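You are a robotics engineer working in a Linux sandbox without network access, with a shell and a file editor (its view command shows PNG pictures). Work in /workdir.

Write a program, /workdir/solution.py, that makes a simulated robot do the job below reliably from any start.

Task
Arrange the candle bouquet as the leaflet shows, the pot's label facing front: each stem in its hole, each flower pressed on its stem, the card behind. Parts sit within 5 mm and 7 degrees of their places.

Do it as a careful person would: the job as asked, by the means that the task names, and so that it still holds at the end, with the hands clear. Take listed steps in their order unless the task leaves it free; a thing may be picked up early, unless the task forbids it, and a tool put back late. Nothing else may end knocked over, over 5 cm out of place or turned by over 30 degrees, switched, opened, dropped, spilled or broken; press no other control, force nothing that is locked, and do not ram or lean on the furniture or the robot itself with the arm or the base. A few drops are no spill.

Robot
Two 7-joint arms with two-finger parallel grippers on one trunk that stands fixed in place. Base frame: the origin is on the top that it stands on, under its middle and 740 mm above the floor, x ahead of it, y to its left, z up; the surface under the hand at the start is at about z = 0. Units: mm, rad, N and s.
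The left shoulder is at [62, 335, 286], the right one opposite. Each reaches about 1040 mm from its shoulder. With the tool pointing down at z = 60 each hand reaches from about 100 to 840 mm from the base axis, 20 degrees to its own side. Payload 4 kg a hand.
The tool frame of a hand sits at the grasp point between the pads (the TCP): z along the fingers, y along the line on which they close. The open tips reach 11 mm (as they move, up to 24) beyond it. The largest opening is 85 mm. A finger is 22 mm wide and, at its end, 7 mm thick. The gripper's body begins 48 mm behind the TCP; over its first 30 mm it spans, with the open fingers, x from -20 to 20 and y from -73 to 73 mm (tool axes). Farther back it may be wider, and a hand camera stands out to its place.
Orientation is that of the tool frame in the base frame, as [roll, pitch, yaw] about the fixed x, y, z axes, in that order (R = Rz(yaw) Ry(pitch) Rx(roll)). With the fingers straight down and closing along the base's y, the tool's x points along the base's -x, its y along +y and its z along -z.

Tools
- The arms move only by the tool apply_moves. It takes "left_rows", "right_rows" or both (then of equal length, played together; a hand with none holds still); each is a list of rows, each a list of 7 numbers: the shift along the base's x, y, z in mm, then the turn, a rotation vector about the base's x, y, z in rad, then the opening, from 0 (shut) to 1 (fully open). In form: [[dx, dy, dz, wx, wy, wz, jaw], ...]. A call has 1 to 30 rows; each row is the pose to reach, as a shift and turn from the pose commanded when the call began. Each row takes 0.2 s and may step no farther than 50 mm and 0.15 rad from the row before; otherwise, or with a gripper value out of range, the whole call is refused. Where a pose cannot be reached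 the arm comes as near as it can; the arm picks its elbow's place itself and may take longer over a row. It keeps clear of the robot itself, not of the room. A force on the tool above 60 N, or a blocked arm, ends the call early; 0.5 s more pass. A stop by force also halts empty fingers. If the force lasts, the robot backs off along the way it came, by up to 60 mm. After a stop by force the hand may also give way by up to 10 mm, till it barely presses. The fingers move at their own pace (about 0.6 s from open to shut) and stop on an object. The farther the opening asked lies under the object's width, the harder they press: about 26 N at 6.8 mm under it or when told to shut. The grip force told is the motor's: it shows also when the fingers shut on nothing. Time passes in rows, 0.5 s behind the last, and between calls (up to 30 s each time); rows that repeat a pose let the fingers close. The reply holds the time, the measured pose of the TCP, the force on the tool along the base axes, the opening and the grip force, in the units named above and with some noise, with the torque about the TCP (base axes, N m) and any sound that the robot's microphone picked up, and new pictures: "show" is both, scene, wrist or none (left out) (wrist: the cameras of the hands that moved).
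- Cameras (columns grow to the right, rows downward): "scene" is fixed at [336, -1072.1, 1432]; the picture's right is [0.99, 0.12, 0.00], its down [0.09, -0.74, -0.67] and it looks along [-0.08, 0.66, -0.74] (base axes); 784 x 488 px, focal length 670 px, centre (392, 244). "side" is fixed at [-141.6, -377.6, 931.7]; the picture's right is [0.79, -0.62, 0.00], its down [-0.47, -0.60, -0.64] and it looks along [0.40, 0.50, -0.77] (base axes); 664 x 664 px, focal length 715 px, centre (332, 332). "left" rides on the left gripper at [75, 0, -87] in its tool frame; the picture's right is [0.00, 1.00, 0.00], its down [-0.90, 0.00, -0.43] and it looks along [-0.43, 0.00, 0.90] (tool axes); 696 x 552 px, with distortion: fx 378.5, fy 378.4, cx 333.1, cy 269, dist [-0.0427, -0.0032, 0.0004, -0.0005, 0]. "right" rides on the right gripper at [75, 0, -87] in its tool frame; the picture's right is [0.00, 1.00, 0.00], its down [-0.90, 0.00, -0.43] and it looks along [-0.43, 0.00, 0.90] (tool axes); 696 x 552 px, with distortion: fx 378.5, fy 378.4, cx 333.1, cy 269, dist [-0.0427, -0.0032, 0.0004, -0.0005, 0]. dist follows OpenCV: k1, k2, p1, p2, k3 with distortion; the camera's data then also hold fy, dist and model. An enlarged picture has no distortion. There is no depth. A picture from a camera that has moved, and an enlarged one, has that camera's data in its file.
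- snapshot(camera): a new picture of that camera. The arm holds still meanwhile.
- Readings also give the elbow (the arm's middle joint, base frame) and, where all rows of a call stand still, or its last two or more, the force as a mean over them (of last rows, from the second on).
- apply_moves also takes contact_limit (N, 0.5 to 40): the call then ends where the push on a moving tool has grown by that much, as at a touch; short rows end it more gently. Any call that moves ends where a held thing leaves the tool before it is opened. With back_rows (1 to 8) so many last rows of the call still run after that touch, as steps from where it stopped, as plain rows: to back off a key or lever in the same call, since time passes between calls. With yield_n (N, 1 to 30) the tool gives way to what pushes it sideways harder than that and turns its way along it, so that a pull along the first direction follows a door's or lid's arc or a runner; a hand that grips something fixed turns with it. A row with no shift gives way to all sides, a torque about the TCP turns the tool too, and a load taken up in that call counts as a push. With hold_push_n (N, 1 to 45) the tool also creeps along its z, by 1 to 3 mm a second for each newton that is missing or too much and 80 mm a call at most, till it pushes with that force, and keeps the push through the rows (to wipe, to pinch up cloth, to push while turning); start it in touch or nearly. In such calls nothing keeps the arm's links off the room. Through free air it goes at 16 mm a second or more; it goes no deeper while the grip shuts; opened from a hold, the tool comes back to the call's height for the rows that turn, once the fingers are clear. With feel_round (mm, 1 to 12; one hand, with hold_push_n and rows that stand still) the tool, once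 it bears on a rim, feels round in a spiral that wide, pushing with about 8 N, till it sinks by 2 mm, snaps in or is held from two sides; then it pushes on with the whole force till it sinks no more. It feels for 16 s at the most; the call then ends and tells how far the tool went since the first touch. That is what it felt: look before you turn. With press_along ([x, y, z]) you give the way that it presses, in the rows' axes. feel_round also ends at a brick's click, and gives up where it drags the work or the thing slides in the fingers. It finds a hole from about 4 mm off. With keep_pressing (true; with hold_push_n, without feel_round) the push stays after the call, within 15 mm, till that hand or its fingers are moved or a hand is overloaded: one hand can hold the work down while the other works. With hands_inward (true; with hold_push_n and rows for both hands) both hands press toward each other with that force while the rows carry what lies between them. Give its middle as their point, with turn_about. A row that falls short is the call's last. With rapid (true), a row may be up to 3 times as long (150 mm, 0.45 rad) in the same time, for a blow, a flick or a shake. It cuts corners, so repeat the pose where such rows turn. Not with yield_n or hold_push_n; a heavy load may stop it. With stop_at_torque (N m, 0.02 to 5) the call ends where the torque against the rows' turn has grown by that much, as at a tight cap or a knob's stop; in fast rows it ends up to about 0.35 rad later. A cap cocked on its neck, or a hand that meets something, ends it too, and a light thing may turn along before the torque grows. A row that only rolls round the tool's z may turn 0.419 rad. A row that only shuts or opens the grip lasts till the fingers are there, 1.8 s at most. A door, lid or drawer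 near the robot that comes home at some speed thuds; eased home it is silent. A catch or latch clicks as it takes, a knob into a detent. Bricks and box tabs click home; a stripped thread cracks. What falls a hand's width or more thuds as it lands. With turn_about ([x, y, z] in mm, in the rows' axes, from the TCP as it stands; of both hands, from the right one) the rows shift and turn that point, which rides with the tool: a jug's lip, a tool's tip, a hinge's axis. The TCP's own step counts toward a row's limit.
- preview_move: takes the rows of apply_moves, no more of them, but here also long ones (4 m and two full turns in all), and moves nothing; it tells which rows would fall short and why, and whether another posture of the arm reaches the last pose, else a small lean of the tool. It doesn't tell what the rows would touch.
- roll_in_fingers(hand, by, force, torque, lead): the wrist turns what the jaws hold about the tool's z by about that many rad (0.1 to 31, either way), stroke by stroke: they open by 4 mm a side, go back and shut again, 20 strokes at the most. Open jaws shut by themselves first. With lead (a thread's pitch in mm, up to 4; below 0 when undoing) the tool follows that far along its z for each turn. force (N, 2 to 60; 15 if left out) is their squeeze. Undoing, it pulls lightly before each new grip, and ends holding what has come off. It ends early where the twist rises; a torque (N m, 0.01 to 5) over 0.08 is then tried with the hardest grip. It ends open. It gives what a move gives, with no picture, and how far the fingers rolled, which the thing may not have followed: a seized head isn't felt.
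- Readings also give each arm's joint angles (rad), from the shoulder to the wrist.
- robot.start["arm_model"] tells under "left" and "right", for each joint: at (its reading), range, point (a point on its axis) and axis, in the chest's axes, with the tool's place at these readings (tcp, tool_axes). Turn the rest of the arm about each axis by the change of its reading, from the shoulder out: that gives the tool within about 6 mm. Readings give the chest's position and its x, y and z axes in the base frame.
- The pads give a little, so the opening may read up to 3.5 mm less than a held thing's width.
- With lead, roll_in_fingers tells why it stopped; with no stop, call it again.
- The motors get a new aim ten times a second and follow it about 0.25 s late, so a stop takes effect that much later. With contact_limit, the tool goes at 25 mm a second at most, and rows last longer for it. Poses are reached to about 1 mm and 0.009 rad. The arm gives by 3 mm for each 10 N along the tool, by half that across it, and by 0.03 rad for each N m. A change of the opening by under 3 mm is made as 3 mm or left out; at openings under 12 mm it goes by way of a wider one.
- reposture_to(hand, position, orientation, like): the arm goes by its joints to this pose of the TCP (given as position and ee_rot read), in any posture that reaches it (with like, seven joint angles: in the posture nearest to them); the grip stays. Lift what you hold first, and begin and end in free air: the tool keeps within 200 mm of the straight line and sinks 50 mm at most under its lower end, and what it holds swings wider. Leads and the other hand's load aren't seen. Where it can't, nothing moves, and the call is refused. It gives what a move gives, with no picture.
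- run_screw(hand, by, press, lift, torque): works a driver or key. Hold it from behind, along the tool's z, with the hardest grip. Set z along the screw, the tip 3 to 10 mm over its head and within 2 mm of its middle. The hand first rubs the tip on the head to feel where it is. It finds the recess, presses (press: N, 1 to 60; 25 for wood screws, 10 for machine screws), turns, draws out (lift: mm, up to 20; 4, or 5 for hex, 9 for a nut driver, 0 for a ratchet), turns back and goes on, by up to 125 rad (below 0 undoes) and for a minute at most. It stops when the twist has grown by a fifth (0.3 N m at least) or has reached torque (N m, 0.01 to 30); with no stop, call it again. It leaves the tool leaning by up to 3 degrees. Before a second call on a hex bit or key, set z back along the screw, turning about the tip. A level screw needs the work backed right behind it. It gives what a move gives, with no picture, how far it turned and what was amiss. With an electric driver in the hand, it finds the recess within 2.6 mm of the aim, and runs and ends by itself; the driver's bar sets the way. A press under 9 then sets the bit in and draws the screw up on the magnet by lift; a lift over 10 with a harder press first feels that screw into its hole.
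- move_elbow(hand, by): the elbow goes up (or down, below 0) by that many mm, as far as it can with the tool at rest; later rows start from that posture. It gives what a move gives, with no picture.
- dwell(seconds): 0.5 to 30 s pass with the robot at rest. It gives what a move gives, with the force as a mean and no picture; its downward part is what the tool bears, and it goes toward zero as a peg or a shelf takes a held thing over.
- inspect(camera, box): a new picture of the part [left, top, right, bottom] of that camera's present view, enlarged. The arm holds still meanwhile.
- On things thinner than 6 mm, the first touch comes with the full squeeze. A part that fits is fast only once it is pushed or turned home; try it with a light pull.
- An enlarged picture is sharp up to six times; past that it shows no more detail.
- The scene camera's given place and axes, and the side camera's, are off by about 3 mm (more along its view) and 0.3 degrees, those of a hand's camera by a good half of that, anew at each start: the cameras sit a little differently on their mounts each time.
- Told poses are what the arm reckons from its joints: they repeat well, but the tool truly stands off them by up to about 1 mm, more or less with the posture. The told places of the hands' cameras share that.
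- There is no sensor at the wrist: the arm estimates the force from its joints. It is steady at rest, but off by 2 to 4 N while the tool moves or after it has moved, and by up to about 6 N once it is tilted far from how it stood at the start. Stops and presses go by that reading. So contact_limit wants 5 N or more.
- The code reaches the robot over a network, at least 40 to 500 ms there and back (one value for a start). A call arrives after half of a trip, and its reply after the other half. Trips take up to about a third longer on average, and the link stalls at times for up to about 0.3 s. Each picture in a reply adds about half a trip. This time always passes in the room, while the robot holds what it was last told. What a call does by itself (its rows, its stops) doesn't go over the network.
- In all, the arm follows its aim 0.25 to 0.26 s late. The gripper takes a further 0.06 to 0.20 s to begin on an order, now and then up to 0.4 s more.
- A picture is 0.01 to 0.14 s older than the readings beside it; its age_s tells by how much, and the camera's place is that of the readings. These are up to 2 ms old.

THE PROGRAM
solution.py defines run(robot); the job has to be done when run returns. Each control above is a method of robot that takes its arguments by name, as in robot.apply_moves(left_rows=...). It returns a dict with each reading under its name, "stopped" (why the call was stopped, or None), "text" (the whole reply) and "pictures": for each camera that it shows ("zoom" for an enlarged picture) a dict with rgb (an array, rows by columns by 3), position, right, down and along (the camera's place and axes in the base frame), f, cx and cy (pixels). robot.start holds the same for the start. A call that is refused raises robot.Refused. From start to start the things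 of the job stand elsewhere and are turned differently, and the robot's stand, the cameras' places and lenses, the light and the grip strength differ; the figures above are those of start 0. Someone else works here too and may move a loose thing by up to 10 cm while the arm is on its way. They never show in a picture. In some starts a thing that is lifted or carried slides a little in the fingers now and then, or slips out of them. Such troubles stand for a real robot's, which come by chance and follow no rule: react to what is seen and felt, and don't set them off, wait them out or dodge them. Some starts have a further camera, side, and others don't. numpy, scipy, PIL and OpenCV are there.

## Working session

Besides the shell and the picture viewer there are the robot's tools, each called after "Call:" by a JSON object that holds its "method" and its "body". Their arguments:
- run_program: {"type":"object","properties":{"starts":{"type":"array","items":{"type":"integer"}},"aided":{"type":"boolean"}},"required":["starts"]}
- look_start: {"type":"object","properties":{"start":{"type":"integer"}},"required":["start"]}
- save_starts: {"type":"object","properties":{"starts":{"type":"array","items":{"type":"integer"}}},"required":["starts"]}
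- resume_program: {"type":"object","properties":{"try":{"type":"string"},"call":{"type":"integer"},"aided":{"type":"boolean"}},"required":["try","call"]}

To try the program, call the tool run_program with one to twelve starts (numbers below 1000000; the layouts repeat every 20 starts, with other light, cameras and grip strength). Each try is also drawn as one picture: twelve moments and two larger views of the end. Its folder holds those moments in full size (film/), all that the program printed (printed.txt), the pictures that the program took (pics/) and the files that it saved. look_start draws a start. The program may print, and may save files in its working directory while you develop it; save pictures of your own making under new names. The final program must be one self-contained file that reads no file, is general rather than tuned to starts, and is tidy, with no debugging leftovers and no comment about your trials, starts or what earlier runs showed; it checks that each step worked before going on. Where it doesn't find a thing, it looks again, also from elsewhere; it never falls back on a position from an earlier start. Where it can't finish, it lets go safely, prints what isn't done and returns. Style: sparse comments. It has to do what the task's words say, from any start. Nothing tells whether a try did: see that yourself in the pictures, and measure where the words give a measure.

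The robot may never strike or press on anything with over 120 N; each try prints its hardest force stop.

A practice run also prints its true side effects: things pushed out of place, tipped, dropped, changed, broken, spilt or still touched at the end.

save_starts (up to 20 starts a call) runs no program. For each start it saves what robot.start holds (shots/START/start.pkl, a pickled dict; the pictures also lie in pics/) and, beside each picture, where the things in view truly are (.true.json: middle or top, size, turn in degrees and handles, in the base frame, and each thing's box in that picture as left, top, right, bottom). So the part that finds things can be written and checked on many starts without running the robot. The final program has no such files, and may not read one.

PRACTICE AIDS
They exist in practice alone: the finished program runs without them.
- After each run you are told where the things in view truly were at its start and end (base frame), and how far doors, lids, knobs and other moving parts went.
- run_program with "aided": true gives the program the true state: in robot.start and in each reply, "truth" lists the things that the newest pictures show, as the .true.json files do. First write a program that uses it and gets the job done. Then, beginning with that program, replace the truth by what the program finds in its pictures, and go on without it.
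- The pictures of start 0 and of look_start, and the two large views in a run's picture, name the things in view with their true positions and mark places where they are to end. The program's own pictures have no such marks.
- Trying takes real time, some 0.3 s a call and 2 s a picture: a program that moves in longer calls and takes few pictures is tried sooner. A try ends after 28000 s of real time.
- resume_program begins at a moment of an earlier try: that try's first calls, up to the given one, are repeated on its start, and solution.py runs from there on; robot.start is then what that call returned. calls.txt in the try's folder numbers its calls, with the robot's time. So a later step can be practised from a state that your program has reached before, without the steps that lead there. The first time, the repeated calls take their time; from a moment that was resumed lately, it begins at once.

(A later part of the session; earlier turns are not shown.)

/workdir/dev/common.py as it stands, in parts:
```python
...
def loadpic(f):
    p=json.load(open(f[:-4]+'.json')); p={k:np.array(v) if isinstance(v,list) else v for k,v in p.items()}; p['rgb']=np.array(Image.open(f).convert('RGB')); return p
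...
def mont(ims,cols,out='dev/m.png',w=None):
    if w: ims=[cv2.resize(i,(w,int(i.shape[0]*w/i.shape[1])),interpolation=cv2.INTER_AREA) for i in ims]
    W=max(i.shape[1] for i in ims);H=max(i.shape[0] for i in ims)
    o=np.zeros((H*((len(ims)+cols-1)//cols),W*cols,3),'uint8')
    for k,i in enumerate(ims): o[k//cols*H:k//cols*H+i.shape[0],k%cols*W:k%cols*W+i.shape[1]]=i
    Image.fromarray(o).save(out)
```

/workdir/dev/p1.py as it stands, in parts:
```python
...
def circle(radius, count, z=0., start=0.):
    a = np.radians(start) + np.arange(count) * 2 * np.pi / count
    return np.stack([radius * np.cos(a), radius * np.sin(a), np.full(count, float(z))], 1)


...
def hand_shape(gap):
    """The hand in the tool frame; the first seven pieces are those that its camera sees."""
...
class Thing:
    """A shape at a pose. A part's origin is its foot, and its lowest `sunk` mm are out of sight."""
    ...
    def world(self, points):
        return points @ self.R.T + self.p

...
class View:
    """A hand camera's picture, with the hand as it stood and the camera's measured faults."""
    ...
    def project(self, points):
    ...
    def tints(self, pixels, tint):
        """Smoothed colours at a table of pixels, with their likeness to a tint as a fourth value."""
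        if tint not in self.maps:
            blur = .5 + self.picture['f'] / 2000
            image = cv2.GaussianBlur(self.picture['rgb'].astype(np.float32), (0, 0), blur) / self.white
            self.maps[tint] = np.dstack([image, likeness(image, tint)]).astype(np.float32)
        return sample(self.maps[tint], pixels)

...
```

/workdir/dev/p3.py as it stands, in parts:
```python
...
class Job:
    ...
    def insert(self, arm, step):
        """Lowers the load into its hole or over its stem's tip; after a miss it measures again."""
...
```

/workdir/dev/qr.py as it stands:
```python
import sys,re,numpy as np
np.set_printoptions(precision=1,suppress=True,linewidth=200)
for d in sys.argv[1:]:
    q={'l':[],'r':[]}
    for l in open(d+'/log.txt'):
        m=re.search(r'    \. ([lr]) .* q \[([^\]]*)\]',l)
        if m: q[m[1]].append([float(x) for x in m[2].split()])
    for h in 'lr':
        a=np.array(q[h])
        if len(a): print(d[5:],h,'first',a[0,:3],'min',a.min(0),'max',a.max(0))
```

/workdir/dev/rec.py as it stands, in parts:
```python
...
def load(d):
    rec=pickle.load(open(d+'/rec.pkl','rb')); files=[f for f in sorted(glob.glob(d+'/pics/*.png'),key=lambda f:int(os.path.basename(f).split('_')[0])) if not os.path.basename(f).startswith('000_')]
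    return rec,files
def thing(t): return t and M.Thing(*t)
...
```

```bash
            arm.settle(*self.aim(arm, mouth + above * UP + aside * unit(arm.pose[1][:, 0] * [1, 1, 0])))
            arm.lower(above + depth, limit, 2.5)
            if arm.held().p[2] < mouth[2] - .45 * depth or 'snap' in arm.heard:
                return
        raise Mishap('it does not go in')

    def press(self, arm, step):
        """Pushes a flower down its stem till it snaps on."""
        p, R = self.aim(arm, self.seat(step).p)
        for depth in (-4, 3, 5, 7, 9, 11):
            if 'snap' in arm.heard or arm.read('ft_force')[2] > 28:
                break
            arm.move(p - depth * UP, R, step=2)
        arm.move(arm.pose[0] + UP)

    def do(self, step):
        arm = next((arm for arm in self.arms if arm.load), None) or self.pick(step)
        seat, flower, arm.heard = self.seat(step), step[0] in FLOWERS, ''
        if not flower or norm(arm.held().p - seat.p) > 8:
            self.insert(arm, step)
        if flower:
            self.press(arm, step)
        arm.let_go()
        arm.move(arm.pose[0] + (seat.top[2] - arm.pose[0][2] + 55) * UP, step=20)
        if flower and 'snap' not in arm.heard:
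            raise Mishap('it did not snap on')
        self.note(step, seat)
        if not self.check_placed(arm, step, seat.ends, 25):
            self.review([step])

    def review(self, steps):
        """Measures parts in the pot from four sides; one that is not in its place counts as not done."""
        points = np.vstack([self.seat(step).ends for step in steps] + [self.pot.world(circle(60, 6))])
        views = [view for arm in self.arms for view in self.look_round(arm, points, 2, (250, 300))]
        pot, matches = fit(self.pot, views, self.parts(), [3, 3, .5, .01, .01, 2])
        if sorted(matches)[-2] < .6 or abs(heading(pot.R)) > 5:
            raise Mishap('the pot is not where it was')
        self.pot = pot
        for step in steps:
            seat = self.seat(step)
            part, matches = fit(seat, views, self.parts(step), [2, 2, 2, 1.5, 1.5, 4], seat.middle)
            askew = seat.kind == 'card' and abs(heading(seat.R.T @ part.R)) > 5
            if max(matches) < .45 or norm(part.middle - seat.middle) > 7 or askew:
                del self.placed[step]
                raise Mishap(f'the {seat.kind} is not in its place')

    # ---- the whole

    def prepare(self):
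        self.pot = None
        self.find_pot()
        for arm in self.arms:
            self.calibrate(arm)
        self.survey()
        self.face_front()

    def recover(self):
        """After a mishap: finds the pot again, and sets down a load that has failed twice or is not due."""
        self.find_pot()
        self.face_front()
        step = self.due()
        for arm in self.arms:
            if arm.load and (self.failures[step] % 2 == 0 or arm.load.kind != step[0]):
                self.set_down(arm)

    def advance(self):
        """Goes on from the present state to the end."""
        self.withdraw()
        if self.loose or self.placed:
            self.recover()
        else:
            self.prepare()
        while self.due():
            if not any(arm.load for arm in self.arms):
                self.find_missing()
            self.do(self.due())
        self.review([step for step in STEPS if step[0] not in STEMS])

    def stand_back(self):
        self.withdraw()
        for arm in self.arms:
            if arm.load:
                self.set_down(arm)
            self.park(arm)

    def attempt(self, action):
        try:
            action()
            return True
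        except (Mishap, self.robot.Refused) as trouble:
            step = self.due()
            self.failures[step] += 1
            print(f'{describe(step)}: {trouble}')
            return False

    def work(self):
        done = False
        while not done and max(self.failures.values(), default=0) < ATTEMPTS:
            done = self.attempt(self.advance)
        if not self.attempt(self.stand_back):
            self.attempt(self.stand_back)
        left = [describe(step) for step in STEPS if step not in self.placed] or [describe(None)]
        print('The bouquet is arranged.' if done else 'Not done: ' + ', '.join(left))


def describe(step):
    if not step:
        return 'the last check'
    return f"{step[0]}{' stem' * (step[0] in STEMS)} at hole {step[1]}"


def run(robot):
    Job(robot).work()
E
python3 - <<'E'
s=open('/workdir/dev/p1.py').read()
s=s.replace("ORIGIN = np.zeros(3), np.eye(3)\n","ORIGIN = np.zeros(3), np.eye(3)\nATTEMPTS = 8  # at one step\nAWKWARD = 20  # the cost of a grip that has to be changed on the way\n")
open('/workdir/dev/p1.py','w').write(s)
s=open('/workdir/dev/dbg.py').read()
s=s.replace("'find_pot calibrate survey pick grip plant press_on do check_load check_placed track_pot face_front recover refind_pot review confirm lay_down label_side turn_pot'","'find_pot calibrate survey pick take insert press hover do check_load check_placed track_pot face_front recover review set_down find_label turn_pot look_closely find_missing withdraw overview'")
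s=s.replace("if name not in ('check_load', 'check_placed', 'track_pot'):","if name not in ('check_load', 'check_placed', 'track_pot', 'find_missing'):")
s=s.replace("e.told = True; _log('MISHAP in', name, e); print('MISHAP', _S['clock'], name, [x for x in a if isinstance(x, (tuple, str))], e)","e.told = True; _log('MISHAP in', name, e); print('[%.0f %s]' % (_S['clock'], name), end=' ')")
s=s.replace("_run = run\n",'''_hunt = hunt
def hunt(kind, views, places, random):
    t = _tm.process_time(); out = _hunt(kind, views, places, random)
    _REC.append(('hunt', _S['tag'], dict(kind=kind, views=[_pv(v) for v in views], box=(places.min(0), places.max(0)), parts=[_pack(o) for o in _S['job'].parts()], things=[_pack(o) for o in _S['job'].things()], out=[_pack(o) for o in out], truth=[x for x in _S['truth'] or [] if _NAME[kind] in x['name']])))
    _log('  hunt', kind, 'pics', [v.picture['n'] for v in views], '%.1fs' % (_tm.process_time() - t), 'truth', [(x['centre'], x['tilt']) for x in _S['truth'] or [] if _NAME[kind] in x['name']])
    for o in out[:3]: _log('     cand', o.middle, 'tilt %.0f' % angle(o.axis, UP), 'score %.2f' % agreement(o, views, o.p[None], o.R[None])[0])
    return out
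_run = run
''')
s=s.replace("print('t', _S['clock'], 'pics', _S['n'], 'cpu %.0f' % _tm.process_time())","print('t', _S['clock'], 'pics', _S['n'], 'cpu %.0f' % _tm.process_time(), 'MB', __import__('resource').getrusage(0).ru_maxrss // 1000)")
open('/workdir/dev/dbg.py','w').write(s)
E
dev/mk.sh; sed -i "s/turns = .*/turns = range(-90,90,15) if kind=='card' else [0]/; s/print(kind,len(r),/print(kind,[round(x[0],2) for x in r],/" dev/t3.py; python3 dev/t3.py runs/015_start21; wc -l dev/main.py
```

```text
short [np.float64(0.73), np.float64(0.7), np.float64(0.68), np.float64(0.65), np.float64(0.6), np.float64(0.59), np.float64(0.56), np.float64(0.55), np.float64(0.51), np.float64(0.47), np.float64(0.42)] 0.3s 172 MB
medium [np.float64(0.8), np.float64(0.73), np.float64(0.6), np.float64(0.49), np.float64(0.49), np.float64(0.48), np.float64(0.47)] 0.1s 172 MB
long [np.float64(0.71), np.float64(0.49), np.float64(0.49), np.float64(0.43), np.float64(0.43), np.float64(0.42)] 0.1s 172 MB
card [np.float64(0.67)] 1.3s 207 MB
rose [np.float64(0.81), np.float64(0.8), np.float64(0.59), np.float64(0.57), np.float64(0.53), np.float64(0.46)] 0.3s 223 MB
daisy [np.float64(0.85), np.float64(0.8)] 0.3s 265 MB
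tulip [np.float64(0.79), np.float64(0.78), np.float64(0.62), np.float64(0.51)] 0.2s 298 MB
1312 dev/main.py
```

Call:
{"method": "run_program", "body": {"starts": [22,26,28,29], "aided": true}}

```text
start 22: the program ran to its end; ended at 713 s after 390 calls; force stops 0; side effects: none; picture: runs/017_start22/film.png
truly, at the start (base frame, mm): long stem middle [488.0, 220.0, 78.0], turned -90.0 degrees; medium stem middle [389.0, 221.0, 63.0], turned -90.0 degrees; medium stem middle [439.0, 221.0, 63.0], turned -90.0 degrees; short stem middle [290.0, 220.0, 48.0], turned -90.0 degrees; short stem middle [240.0, 220.0, 48.0], turned -90.0 degrees; short stem middle [340.0, 220.0, 48.0], turned -90.0 degrees; card pick middle [367.0, 329.0, 98.0], turned -90.0 degrees; wax rose middle [365.0, -270.0, 49.0], turned -90.0 degrees; wax tulip middle [460.0, -270.0, 51.0], turned -90.0 degrees; wax tulip middle [270.0, -175.0, 51.0], turned -90.0 degrees; wax daisy middle [270.0, -270.0, 45.0], turned -90.0 degrees; wax rose middle [460.0, -175.0, 49.0], turned -90.0 degrees; wax daisy middle [365.0, -175.0, 45.0], turned -90.0 degrees; flower pot middle [365.0, 30.0, 44.0], turned -90.0 degrees; pale work board middle [365.0, 30.0, 19.0], turned -90.0 degrees; bouquet leaflet middle [635.0, 30.0, 133.0], turned -90.0 degrees
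truly, at the end (base frame, mm): long stem middle [366.0, 28.0, 103.0], turned -102.0 degrees; medium stem middle [393.0, 79.0, 88.0], turned -75.0 degrees; medium stem middle [393.0, -18.0, 88.0], turned -75.0 degrees; short stem middle [309.0, 31.0, 73.0], turned -74.0 degrees; short stem middle [337.0, -19.0, 73.0], turned -106.0 degrees; short stem middle [336.0, 79.0, 73.0], turned -91.0 degrees; card pick middle [423.0, 29.0, 123.0], turned -90.0 degrees; wax rose middle [366.0, 26.0, 182.0], turned -90.0 degrees; wax tulip middle [392.0, -16.0, 154.0], turned -99.0 degrees; wax tulip middle [392.0, 81.0, 154.0], turned -89.0 degrees; wax daisy middle [338.0, -20.0, 118.0], turned -90.0 degrees; wax rose middle [310.0, 32.0, 122.0], turned -92.0 degrees; wax daisy middle [335.0, 79.0, 118.0], turned -88.0 degrees
The bouquet is arranged.
t 712.6 pics 88 cpu 77 MB 395

start 26: the program ran to its end; ended at 125 s after 65 calls; force stops 0; side effects: none; picture: runs/017_start26/film.png
truly, at the start (base frame, mm): long stem middle [438.0, 120.0, 78.0], turned -90.0 degrees; medium stem middle [339.0, 121.0, 63.0], turned -90.0 degrees; medium stem middle [389.0, 121.0, 63.0], turned -90.0 degrees; short stem middle [240.0, 120.0, 48.0], turned -90.0 degrees; short stem middle [190.0, 120.0, 48.0], turned -90.0 degrees; short stem middle [290.0, 120.0, 48.0], turned -90.0 degrees; card pick middle [317.0, 228.0, 98.0], turned -90.0 degrees; wax rose middle [315.0, -370.0, 49.0], turned -90.0 degrees; wax tulip middle [410.0, -370.0, 51.0], turned -90.0 degrees; wax tulip middle [220.0, -275.0, 51.0], turned -90.0 degrees; wax daisy middle [220.0, -370.0, 45.0], turned -90.0 degrees; wax rose middle [410.0, -275.0, 49.0], turned -90.0 degrees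; wax daisy middle [315.0, -275.0, 45.0], turned -90.0 degrees; bouquet leaflet middle [589.0, -53.0, 133.0], turned -91.0 degrees; flower pot middle [315.0, -70.0, 44.0], turned -90.0 degrees; pale work board middle [315.0, -70.0, 19.0], turned -90.0 degrees
truly, at the end (base frame, mm): long stem middle [438.0, 120.0, 78.0], turned -90.0 degrees; medium stem middle [339.0, 121.0, 63.0], turned -90.0 degrees; medium stem middle [389.0, 121.0, 63.0], turned -90.0 degrees; short stem middle [240.0, 120.0, 48.0], turned -90.0 degrees; short stem middle [190.0, 120.0, 48.0], turned -90.0 degrees; short stem middle [290.0, 120.0, 48.0], turned -90.0 degrees; card pick middle [317.0, 228.0, 98.0], turned -90.0 degrees; wax rose middle [315.0, -370.0, 49.0], turned -90.0 degrees; wax tulip middle [410.0, -370.0, 51.0], turned -90.0 degrees; wax tulip middle [220.0, -275.0, 51.0], turned -90.0 degrees; wax daisy middle [220.0, -370.0, 45.0], turned -90.0 degrees; wax rose middle [410.0, -275.0, 49.0], turned -90.0 degrees; wax daisy middle [315.0, -275.0, 45.0], turned -90.0 degrees; flower pot middle [315.0, -70.0, 44.0], turned -90.0 degrees; pale work board middle [315.0, -70.0, 19.0], turned -90.0 degrees
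uess
    for piece, beyond, points, normals in outline(view, thing, others):
                                          ~~~~~~~^^^^^^^^^^^^^^^^^^^^^
  File "solution.py", line 338, in outline
    share = ((marks - along[side]) / np.maximum(norm(steps)[side], 1e-9))[:, None]
                                                ~~~~~~~~~~~^^^^^^
IndexError: index 2 is out of bounds for axis 0 with size 2

t 125.0 pics 18 cpu 8 MB 395

start 28: the program ran to its end; ended at 726 s after 442 calls; force stops 0; side effects: none; picture: runs/017_start28/film.png
truly, at the start (base frame, mm): long stem middle [488.0, 20.0, 78.0], turned -90.0 degrees; medium stem middle [389.0, 21.0, 63.0], turned -90.0 degrees; medium stem middle [439.0, 21.0, 63.0], turned -90.0 degrees; short stem middle [290.0, 20.0, 48.0], turned -90.0 degrees; short stem middle [240.0, 20.0, 48.0], turned -90.0 degrees; short stem middle [340.0, 20.0, 48.0], turned -90.0 degrees; card pick middle [367.0, 129.0, 98.0], turned -90.0 degrees; wax rose middle [365.0, -470.0, 49.0], turned -90.0 degrees; wax tulip middle [460.0, -470.0, 51.0], turned -90.0 degrees; wax tulip middle [270.0, -375.0, 51.0], turned -90.0 degrees; wax daisy middle [270.0, -470.0, 45.0], turned -90.0 degrees; wax rose middle [460.0, -375.0, 49.0], turned -90.0 degrees; wax daisy middle [365.0, -375.0, 45.0], turned -90.0 degrees; flower pot middle [365.0, -170.0, 44.0], turned -90.0 degrees; bouquet leaflet middle [635.0, -170.0, 133.0], turned -90.0 degrees; pale work board middle [365.0, -170.0, 19.0], turned -90.0 degrees
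truly, at the end (base frame, mm): long stem middle [367.0, -170.0, 103.0], turned -94.0 degrees; medium stem middle [392.0, -121.0, 88.0], turned -86.0 degrees; medium stem middle [393.0, -218.0, 88.0], turned -95.0 degrees; short stem middle [309.0, -170.0, 73.0], turned -84.0 degrees; short stem middle [338.0, -219.0, 73.0], turned -82.0 degrees; short stem middle [337.0, -121.0, 73.0], turned -107.0 degrees; card pick middle [419.0, -170.0, 123.0], turned -90.0 degrees; wax rose middle [369.0, -170.0, 182.0], turned -89.0 degrees; wax tulip middle [394.0, -217.0, 154.0], turned -94.0 degrees; wax tulip middle [390.0, -121.0, 154.0], turned -62.0 degrees; wax daisy middle [339.0, -219.0, 118.0], turned -89.0 degrees; wax rose middle [308.0, -168.0, 122.0], turned -88.0 degrees; wax daisy middle [336.0, -120.0, 118.0], turned -90.0 degrees
[106 overview] short stem at hole 3: the arm was stopped on its way
[108 find_pot] short stem at hole 3: the arm was stopped on its way
[110 find_pot] short stem at hole 3: the arm was stopped on its way
The bouquet is arranged.
t 726.2 pics 97 cpu 76 MB 392

start 29: the program ran to its end; ended at 1025 s after 505 calls; force stops 0; side effects: none; picture: runs/017_start29/film.png
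truly, at the start (base frame, mm): long stem middle [438.0, 70.0, 78.0], turned -90.0 degrees; medium stem middle [339.0, 71.0, 63.0], turned -90.0 degrees; medium stem middle [389.0, 71.0, 63.0], turned -90.0 degrees; short stem middle [240.0, 70.0, 48.0], turned -90.0 degrees; short stem middle [190.0, 70.0, 48.0], turned -90.0 degrees; short stem middle [290.0, 70.0, 48.0], turned -90.0 degrees; card pick middle [317.0, 178.0, 98.0], turned -90.0 degrees; wax rose middle [315.0, -420.0, 49.0], turned -90.0 degrees; wax tulip middle [410.0, -420.0, 51.0], turned -90.0 degrees; wax tulip middle [220.0, -325.0, 51.0], turned -90.0 degrees; wax daisy middle [220.0, -420.0, 45.0], turned -90.0 degrees; wax rose middle [410.0, -325.0, 49.0], turned -90.0 degrees; wax daisy middle [315.0, -325.0, 45.0], turned -90.0 degrees; bouquet leaflet middle [585.0, -120.0, 133.0], turned -90.0 degrees; flower pot middle [315.0, -120.0, 44.0], turned -90.0 degrees; pale work board middle [315.0, -120.0, 19.0], turned -90.0 degrees
truly, at the end (base frame, mm): long stem middle [438.0, 70.0, 78.0], turned -90.0 degrees; medium stem middle [343.0, -72.0, 88.0], turned -83.0 degrees; medium stem middle [343.0, -169.0, 88.0], turned -103.0 degrees; short stem middle [259.0, -120.0, 73.0], turned -80.0 degrees; short stem middle [288.0, -169.0, 73.0], turned -90.0 degrees; short stem middle [287.0, -71.0, 73.0], turned -70.0 degrees; card pick middle [320.0, 179.0, 97.0], turned -91.0 degrees; wax rose middle [315.0, -420.0, 49.0], turned -90.0 degrees; wax tulip middle [410.0, -420.0, 51.0], turned -90.0 degrees; wax tulip middle [220.0, -325.0, 51.0], turned -90.0 degrees; wax daisy middle [289.0, -168.0, 118.0], turned -90.0 degrees; wax rose middle [260.0, -118.0, 122.0], turned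 -90.0 degrees; wax daisy middle [285.0, -70.0, 118.0], turned -90.0 degrees
[415 pick] tulip at hole 1: the arm was stopped on its way
[502 find_label] tulip at hole 1: the label was not found
[586 find_label] tulip at hole 1: the label was not found
[673 find_label] tulip at hole 1: the label was not found
[757 find_label] tulip at hole 1: the label was not found
[840 find_label] tulip at hole 1: the label was not found
[936 find_label] tulip at hole 1: the label was not found
[1017 find_label] tulip at hole 1: the label was not found
Not done: tulip at hole 1, tulip at hole 5, long stem at hole 6, rose at hole 6, card at hole 0
t 1025.3 pics 112 cpu 64 MB 395
```

```bash
cd /workdir; grep -B9 -m3 "MISHAP" runs/017_start28/log.txt | grep -v fit | cut -c1-175 | head -24; echo; grep -B7 -m1 "MISHAP" runs/017_start29/log.txt | cut -c1-175; python3 dev/qr.py runs/017*; cat > dev/t8.py <<'E'
import sys; sys.path.insert(0,'dev')
from rec import *
ims=[]
for d in sys.argv[2:]:
    rec,files=load(d)
    n=[r[1] for r in rec if r[0]=='pic' and r[2]==sys.argv[1]]
    print(d,n)
    for i in n[:4]:
        im=loadpic(files[i])['rgb'].copy(); cv2.putText(im,f'{d[-2:]} {i}',(5,25),0,.8,(255,255,255),2); ims.append(im)
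mont(ims[:12],4,w=390)
E
python3 dev/t8.py find_label runs/017_start22 runs/017_start28 runs/017_start29
```

```text
  85.4     . r 5 [ 363.4 -122.6  390.6] F [ 0.3 -0.7 -0.8] g 85.0 0.1 q [ 0.4  0.4 -0.7  1.3  0.4  1.9  0.6] 
  89.2     . r 16 [ 409.2 -501.6  389.8] F [-0.5 -0.4 -0.7] g 85.0 0.0 q [-0.5  0.2 -0.1  1.4  0.   1.6  0.4] 
  91.2     . l 3 [393.8  32.  390.3] F [-0.1 -1.4  1.2] g 85.0 0.1 q [ 1.   0.3  0.4  1.2 -0.1  1.6 -0.6] 
  93.0     . l 3 [393.   30.3 271. ] F [-0.2 -0.8  1.1] g 85.0 0.2 q [ 1.   0.4  0.4  1.5 -0.1  1.3 -0.6] 
  97.8     . l 20 [285.   29.8 271.5] F [0.5 0.2 0.7] g 85.0 0.1 q [ 1.   0.3 -0.1  1.7  0.3  1.3  1. ] 
  99.9     . l 8 [242.1  29.8 271.7] F [ 2.1 -1.2 -1. ] g 85.0 0.0 q [ 1.1  0.1 -0.3  2.   0.5  1.1  1.6] 
 100.7     . l 1 [241.2  30.2 240.9] F [ 1.4 -0.7  0.3] g 85.0 0.0 q [ 1.1  0.1 -0.3  2.   0.5  1.   1.5] 
 104.0     . l 13 [365.8 -93.2 240.5] F [-1.6 -1.1  1.7] g 85.0 0.1 q [1.1 0.8 0.  0.9 0.2 1.8 0.5] 
 106.0     . l 4 [365.3 -92.  336.4] F [-1.1  0.8  1.8] g 85.0 0.1 q [1.1 0.8 0.3 0.6 0.  2.1 0.7] ['left hand out of reach, approached as far as the arm can: row 3 (row 3']
 106.0 MISHAP in overview the arm was stopped on its way
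 106.0 withdraw []
 106.8     . l 3 [365.1 -92.1 340.3] F [-1.5  1.   1.2] g 85.0 0.2 q [ 1.2  0.8  0.4  0.6 -0.   2.1  0.7] ['left hand out of reach, approached as far as the arm can: row 1 (ro
 106.8 find_pot []
 108.2     . l 2 [364.4 -90.9 353.6] F [-2.   0.6  0.2] g 85.0 0.0 q [1.1 0.8 0.2 0.6 0.1 2.1 0.6] ['left hand out of reach, approached as far as the arm can: row 1 (row 1']
 108.2 MISHAP in find_pot the arm was stopped on its way
 108.2 withdraw []
 109.0     . l 2 [363.9 -91.3 358.1] F [-1.8  1.5 -0.4] g 85.0 0.1 q [1.1 0.8 0.3 0.6 0.  2.1 0.7] ['left hand out of reach, approached as far as the arm can: row 1 (row 1']
 109.0 find_pot []
 110.2     . l 1 [363.3 -89.5 369.7] F [-3.9  0.1  0.1] g 85.0 0.0 q [1.1 0.8 0.2 0.6 0.1 2.1 0.7] ['left hand out of reach, approached as far as the arm can: row 1 (row 1']
 110.2 MISHAP in find_pot the arm was stopped on its way

 408.7     . l 20 [ 343.1 -169.1  131.6] F [-0.3 -0.9  3.1] g 6.9 43.7 q [ 0.7  0.9 -0.5  1.1  0.2  1.3 -1.1] 
 410.2     . l 3 [ 343.1 -169.1  131.6] F [-0.2 -1.3  1.6] g 26.7 0.1 q [ 0.7  0.9 -0.5  1.1  0.2  1.3 -1.1] 
 411.7     . l 4 [ 342.9 -168.7  193. ] F [ 0.4 -1.9 -1.4] g 26.7 0.1 q [ 0.7  0.9 -0.5  1.   0.2  1.5 -1.1] 
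 411.7   fit check_placed medium pic [54] moved [-0.   0.2 -0.1] tilt 0.2 match [75.] err [ 0.1 -0.1 -0.2] 0 0.2s
 411.7 do [('tulip', 1)]
 411.7 pick [('tulip', 1)]
 414.9     . l 5 [ 341.7 -168.4  369.4] F [-0.3  0.3  0. ] g 26.7 0.1 q [ 0.9  0.9 -0.3  0.4  0.   2.  -1.1] ['left hand out of reach, approached as far as the arm can: row 5 
 414.9 MISHAP in pick the arm was stopped on its way
017_start22 l first [0.4 0.  0.2] min [ 0.2 -0.3 -0.3  0.8 -0.7  0.7 -1.5] max [1.  0.7 0.7 2.3 0.6 2.  2.9]
017_start22 r first [0.6 0.1 0.2] min [ 0.1 -0.1 -0.6  0.9 -0.7  0.6 -2. ] max [1.1 0.9 0.6 2.4 0.7 2.  1.8]
017_start26 l first [ 0.4  0.2 -0.3] min [ 0.4 -0.2 -0.8  1.  -0.5  0.8 -1.9] max [1.  0.9 0.2 2.3 0.8 2.  2.5]
017_start26 r first [-0.3  0.3 -0.9] min [-0.9 -0.4 -1.4  0.9 -0.5  0.8 -1.6] max [ 0.6  0.7 -0.   2.3  0.9  2.   2.5]
017_start28 l first [0.8 0.2 0.4] min [ 0.1  0.  -1.   0.  -0.8  0.6 -2.4] max [1.3 1.  0.9 2.1 0.9 2.1 1.8]
017_start28 r first [ 2.2 -0.7  1.3] min [-0.6 -0.7 -1.   1.  -0.7  0.8 -1.7] max [2.2 0.8 1.3 2.3 0.7 2.  3.1]
017_start29 l first [ 0.3  0.6 -0.5] min [-0.1 -0.3 -1.   0.3 -0.4  0.4 -2.3] max [ 1.1  0.9 -0.   2.3  1.   2.1  2.5]
017_start29 r first [ 2.1 -0.5  1.3] min [-0.3 -0.5 -0.5  0.9 -0.7  0.7 -1.7] max [2.1 0.7 1.3 2.5 0.8 2.1 2.9]
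runs/017_start22 [18]
runs/017_start28 [33]
runs/017_start29 [18, 57, 58, 59, 60, 61, 62, 65, 66, 67, 68, 69, 70, 73, 74, 75, 76, 77, 78, 81, 82, 83, 84, 85, 86, 89, 90, 91, 92, 93, 94, 97, 98, 99, 100, 101, 102, 103, 106, 107, 108, 109, 110, 111]
```

View /workdir/dev/m.png

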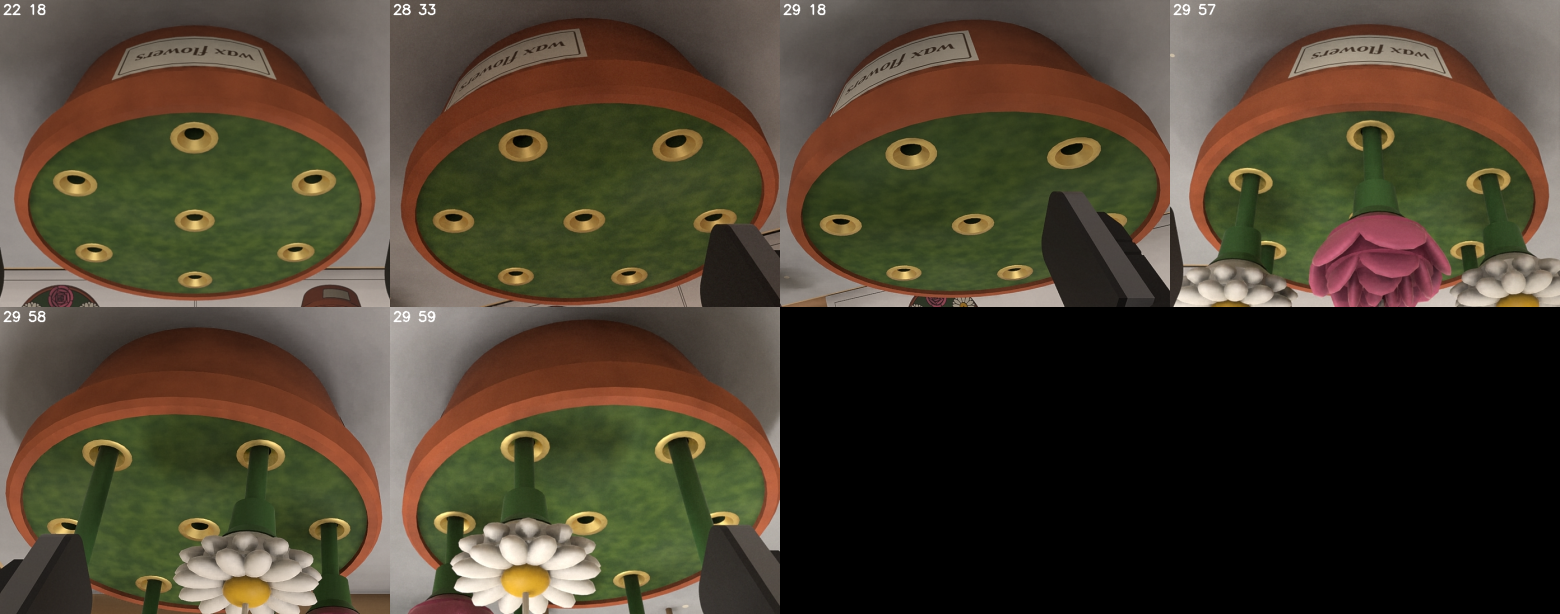

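```bash
cd /workdir; cat > dev/t9.py <<'E'
import sys; sys.path.insert(0,'dev')
from rec import *
ims=[]
for d,ns in (('runs/017_start22',[18]),('runs/017_start28',[33]),('runs/017_start29',[18,57])):
    rec,files=load(d); sv=[r for r in rec if r[0]=='survey'][-1]; pot=thing(sv[2])
    for n in ns:
        pic=loadpic(files[n]); k=0 if 'left' in files[n] or True else 1
        f=[r[2] for r in rec if r[0]=='fit' and r[1]=='track_pot'][0]['views'][0]
        v=M.View(pic,M.Thing('hand',[0,0,2000],pieces=M.hand_shape(85)[:1]),np.zeros(6),f['white'])
        im=pic['rgb'].copy()
        for z in range(-20,-60,-5):
            r=68+10*(z+61)/49-1
            P=pot.world(M.circle(r,72,z,180)[np.arange(-9,10)]); px=v.project(P)
            for p in px: cv2.circle(im,tuple(p.astype(int).tolist()),2,(0,255,255) if z!=-40 else (255,255,0),-1)
            if z==-40:
                c=v.tints(px[None],'clay')[0]; l=np.log(c[:,:3]+.025); a,b=l[:,0]-l[:,1],l[:,2]-l[:,1]
                print(d,n,'clay',c[::2,3],'sat',np.hypot(a,b)[::2],'hue',np.degrees(np.arctan2(b,a))[9].round(),'br',l.mean(1)[9].round(2))
        ims.append(im[:300])
mont(ims,2)
E
python3 dev/t9.py; grep -h "out of reach" runs/017_start2[289]/log.txt | cut -c1-140 | head -20; grep -c "" runs/017_start22/log.txt; grep -B3 -E "q \[[^]]* (2\.9|3\.|3\.1) ?\]" runs/017_start22/log.txt | cut -c1-130 | head -12
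```

```text
runs/017_start22 18 clay [0.06 0.25 1.   1.   0.41 0.39 1.   1.   0.78 0.07] sat [0.06 0.26 0.68 0.58 0.33 0.32 0.54 0.67 0.41 0.08] hue -35.0 br -0.64
runs/017_start28 33 clay [1.   0.99 0.02 0.03 0.06 0.32 0.61 0.01 0.05 0.05] sat [0.74 0.77 0.09 0.1  0.13 0.27 0.37 0.06 0.04 0.06] hue -58.0 br -0.47
runs/017_start29 18 clay [1.   1.   0.91 0.8  1.   1.   0.15 0.05 0.03 0.04] sat [0.66 0.68 0.45 0.41 0.56 0.63 0.21 0.06 0.04 0.03] hue -30.0 br -1.24
runs/017_start29 57 clay [0.04 0.99 1.   0.03 0.03 0.03 0.16 1.   0.19 0.05] sat [0.06 0.59 0.62 0.1  0.09 0.1  0.21 0.61 0.24 0.03] hue -59.0 br -0.21
 106.0     . l 4 [365.3 -92.  336.4] F [-1.1  0.8  1.8] g 85.0 0.1 q [1.1 0.8 0.3 0.6 0.  2.1 0.7] ['left hand out of reach, approached as f
 106.8     . l 3 [365.1 -92.1 340.3] F [-1.5  1.   1.2] g 85.0 0.2 q [ 1.2  0.8  0.4  0.6 -0.   2.1  0.7] ['left hand out of reach, approach
 108.2     . l 2 [364.4 -90.9 353.6] F [-2.   0.6  0.2] g 85.0 0.0 q [1.1 0.8 0.2 0.6 0.1 2.1 0.6] ['left hand out of reach, approached as f
 109.0     . l 2 [363.9 -91.3 358.1] F [-1.8  1.5 -0.4] g 85.0 0.1 q [1.1 0.8 0.3 0.6 0.  2.1 0.7] ['left hand out of reach, approached as f
 110.2     . l 1 [363.3 -89.5 369.7] F [-3.9  0.1  0.1] g 85.0 0.0 q [1.1 0.8 0.2 0.6 0.1 2.1 0.7] ['left hand out of reach, approached as f
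 111.0     . l 1 [363.  -89.4 372.6] F [-3.4  1.5  1.8] g 85.0 0.0 q [1.2 0.8 0.3 0.6 0.  2.1 0.7] ['left hand out of reach, approached as f
 112.1     . l 1 [362.6 -88.7 375.4] F [-3.4  0.6  1.3] g 85.0 0.0 q [1.2 0.7 0.3 0.6 0.  2.1 0.7] ['left hand out of reach, approached as f
 500.7     . l 5 [ 389.1 -217.3  379.7] F [ 0.7 -1.5  1.6] g 26.9 0.0 q [ 1.1  1.  -0.6  0.   0.9  2.1  1.8] ['left hand out of reach, appro
 256.4     . l 6 [ 288.9 -167.8  381.8] F [-0.6 -1.5 -1.1] g 26.7 0.0 q [ 0.9  0.8 -0.6  0.4  0.2  2.1 -1. ] ['left hand out of reach, appro
 414.9     . l 5 [ 341.7 -168.4  369.4] F [-0.3  0.3  0. ] g 26.7 0.1 q [ 0.9  0.9 -0.3  0.4  0.   2.  -1.1] ['left hand out of reach, appro
 415.8     . l 1 [ 341.5 -167.2  372. ] F [-0.5 -1.7  1.5] g 26.7 0.0 q [ 0.9  0.9 -0.3  0.3  0.   2.1 -1.1] ['left hand out of reach, appro
 417.2     . l 1 [ 340.7 -166.3  378. ] F [-0.6 -0.6 -0.2] g 26.7 0.0 q [ 0.9  0.9 -0.3  0.3  0.   2.1 -1.1] ['left hand out of reach, appro
487
   0.0 withdraw []
   6.1     . l 0 [384.9 250.5 376.8] F [ 0.6 -2.3  2. ] g 85.0 0.1 q [ 0.4  0.   0.2  1.6 -0.   1.5  2.9] 
   6.1 find_pot []
   8.1     . l 4 [384.3 250.4 530.2] F [ 2.1 -1.2  0.6] g 85.0 0.1 q [ 0.4  0.1  0.2  1.  -0.   2.   2.9] 
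```

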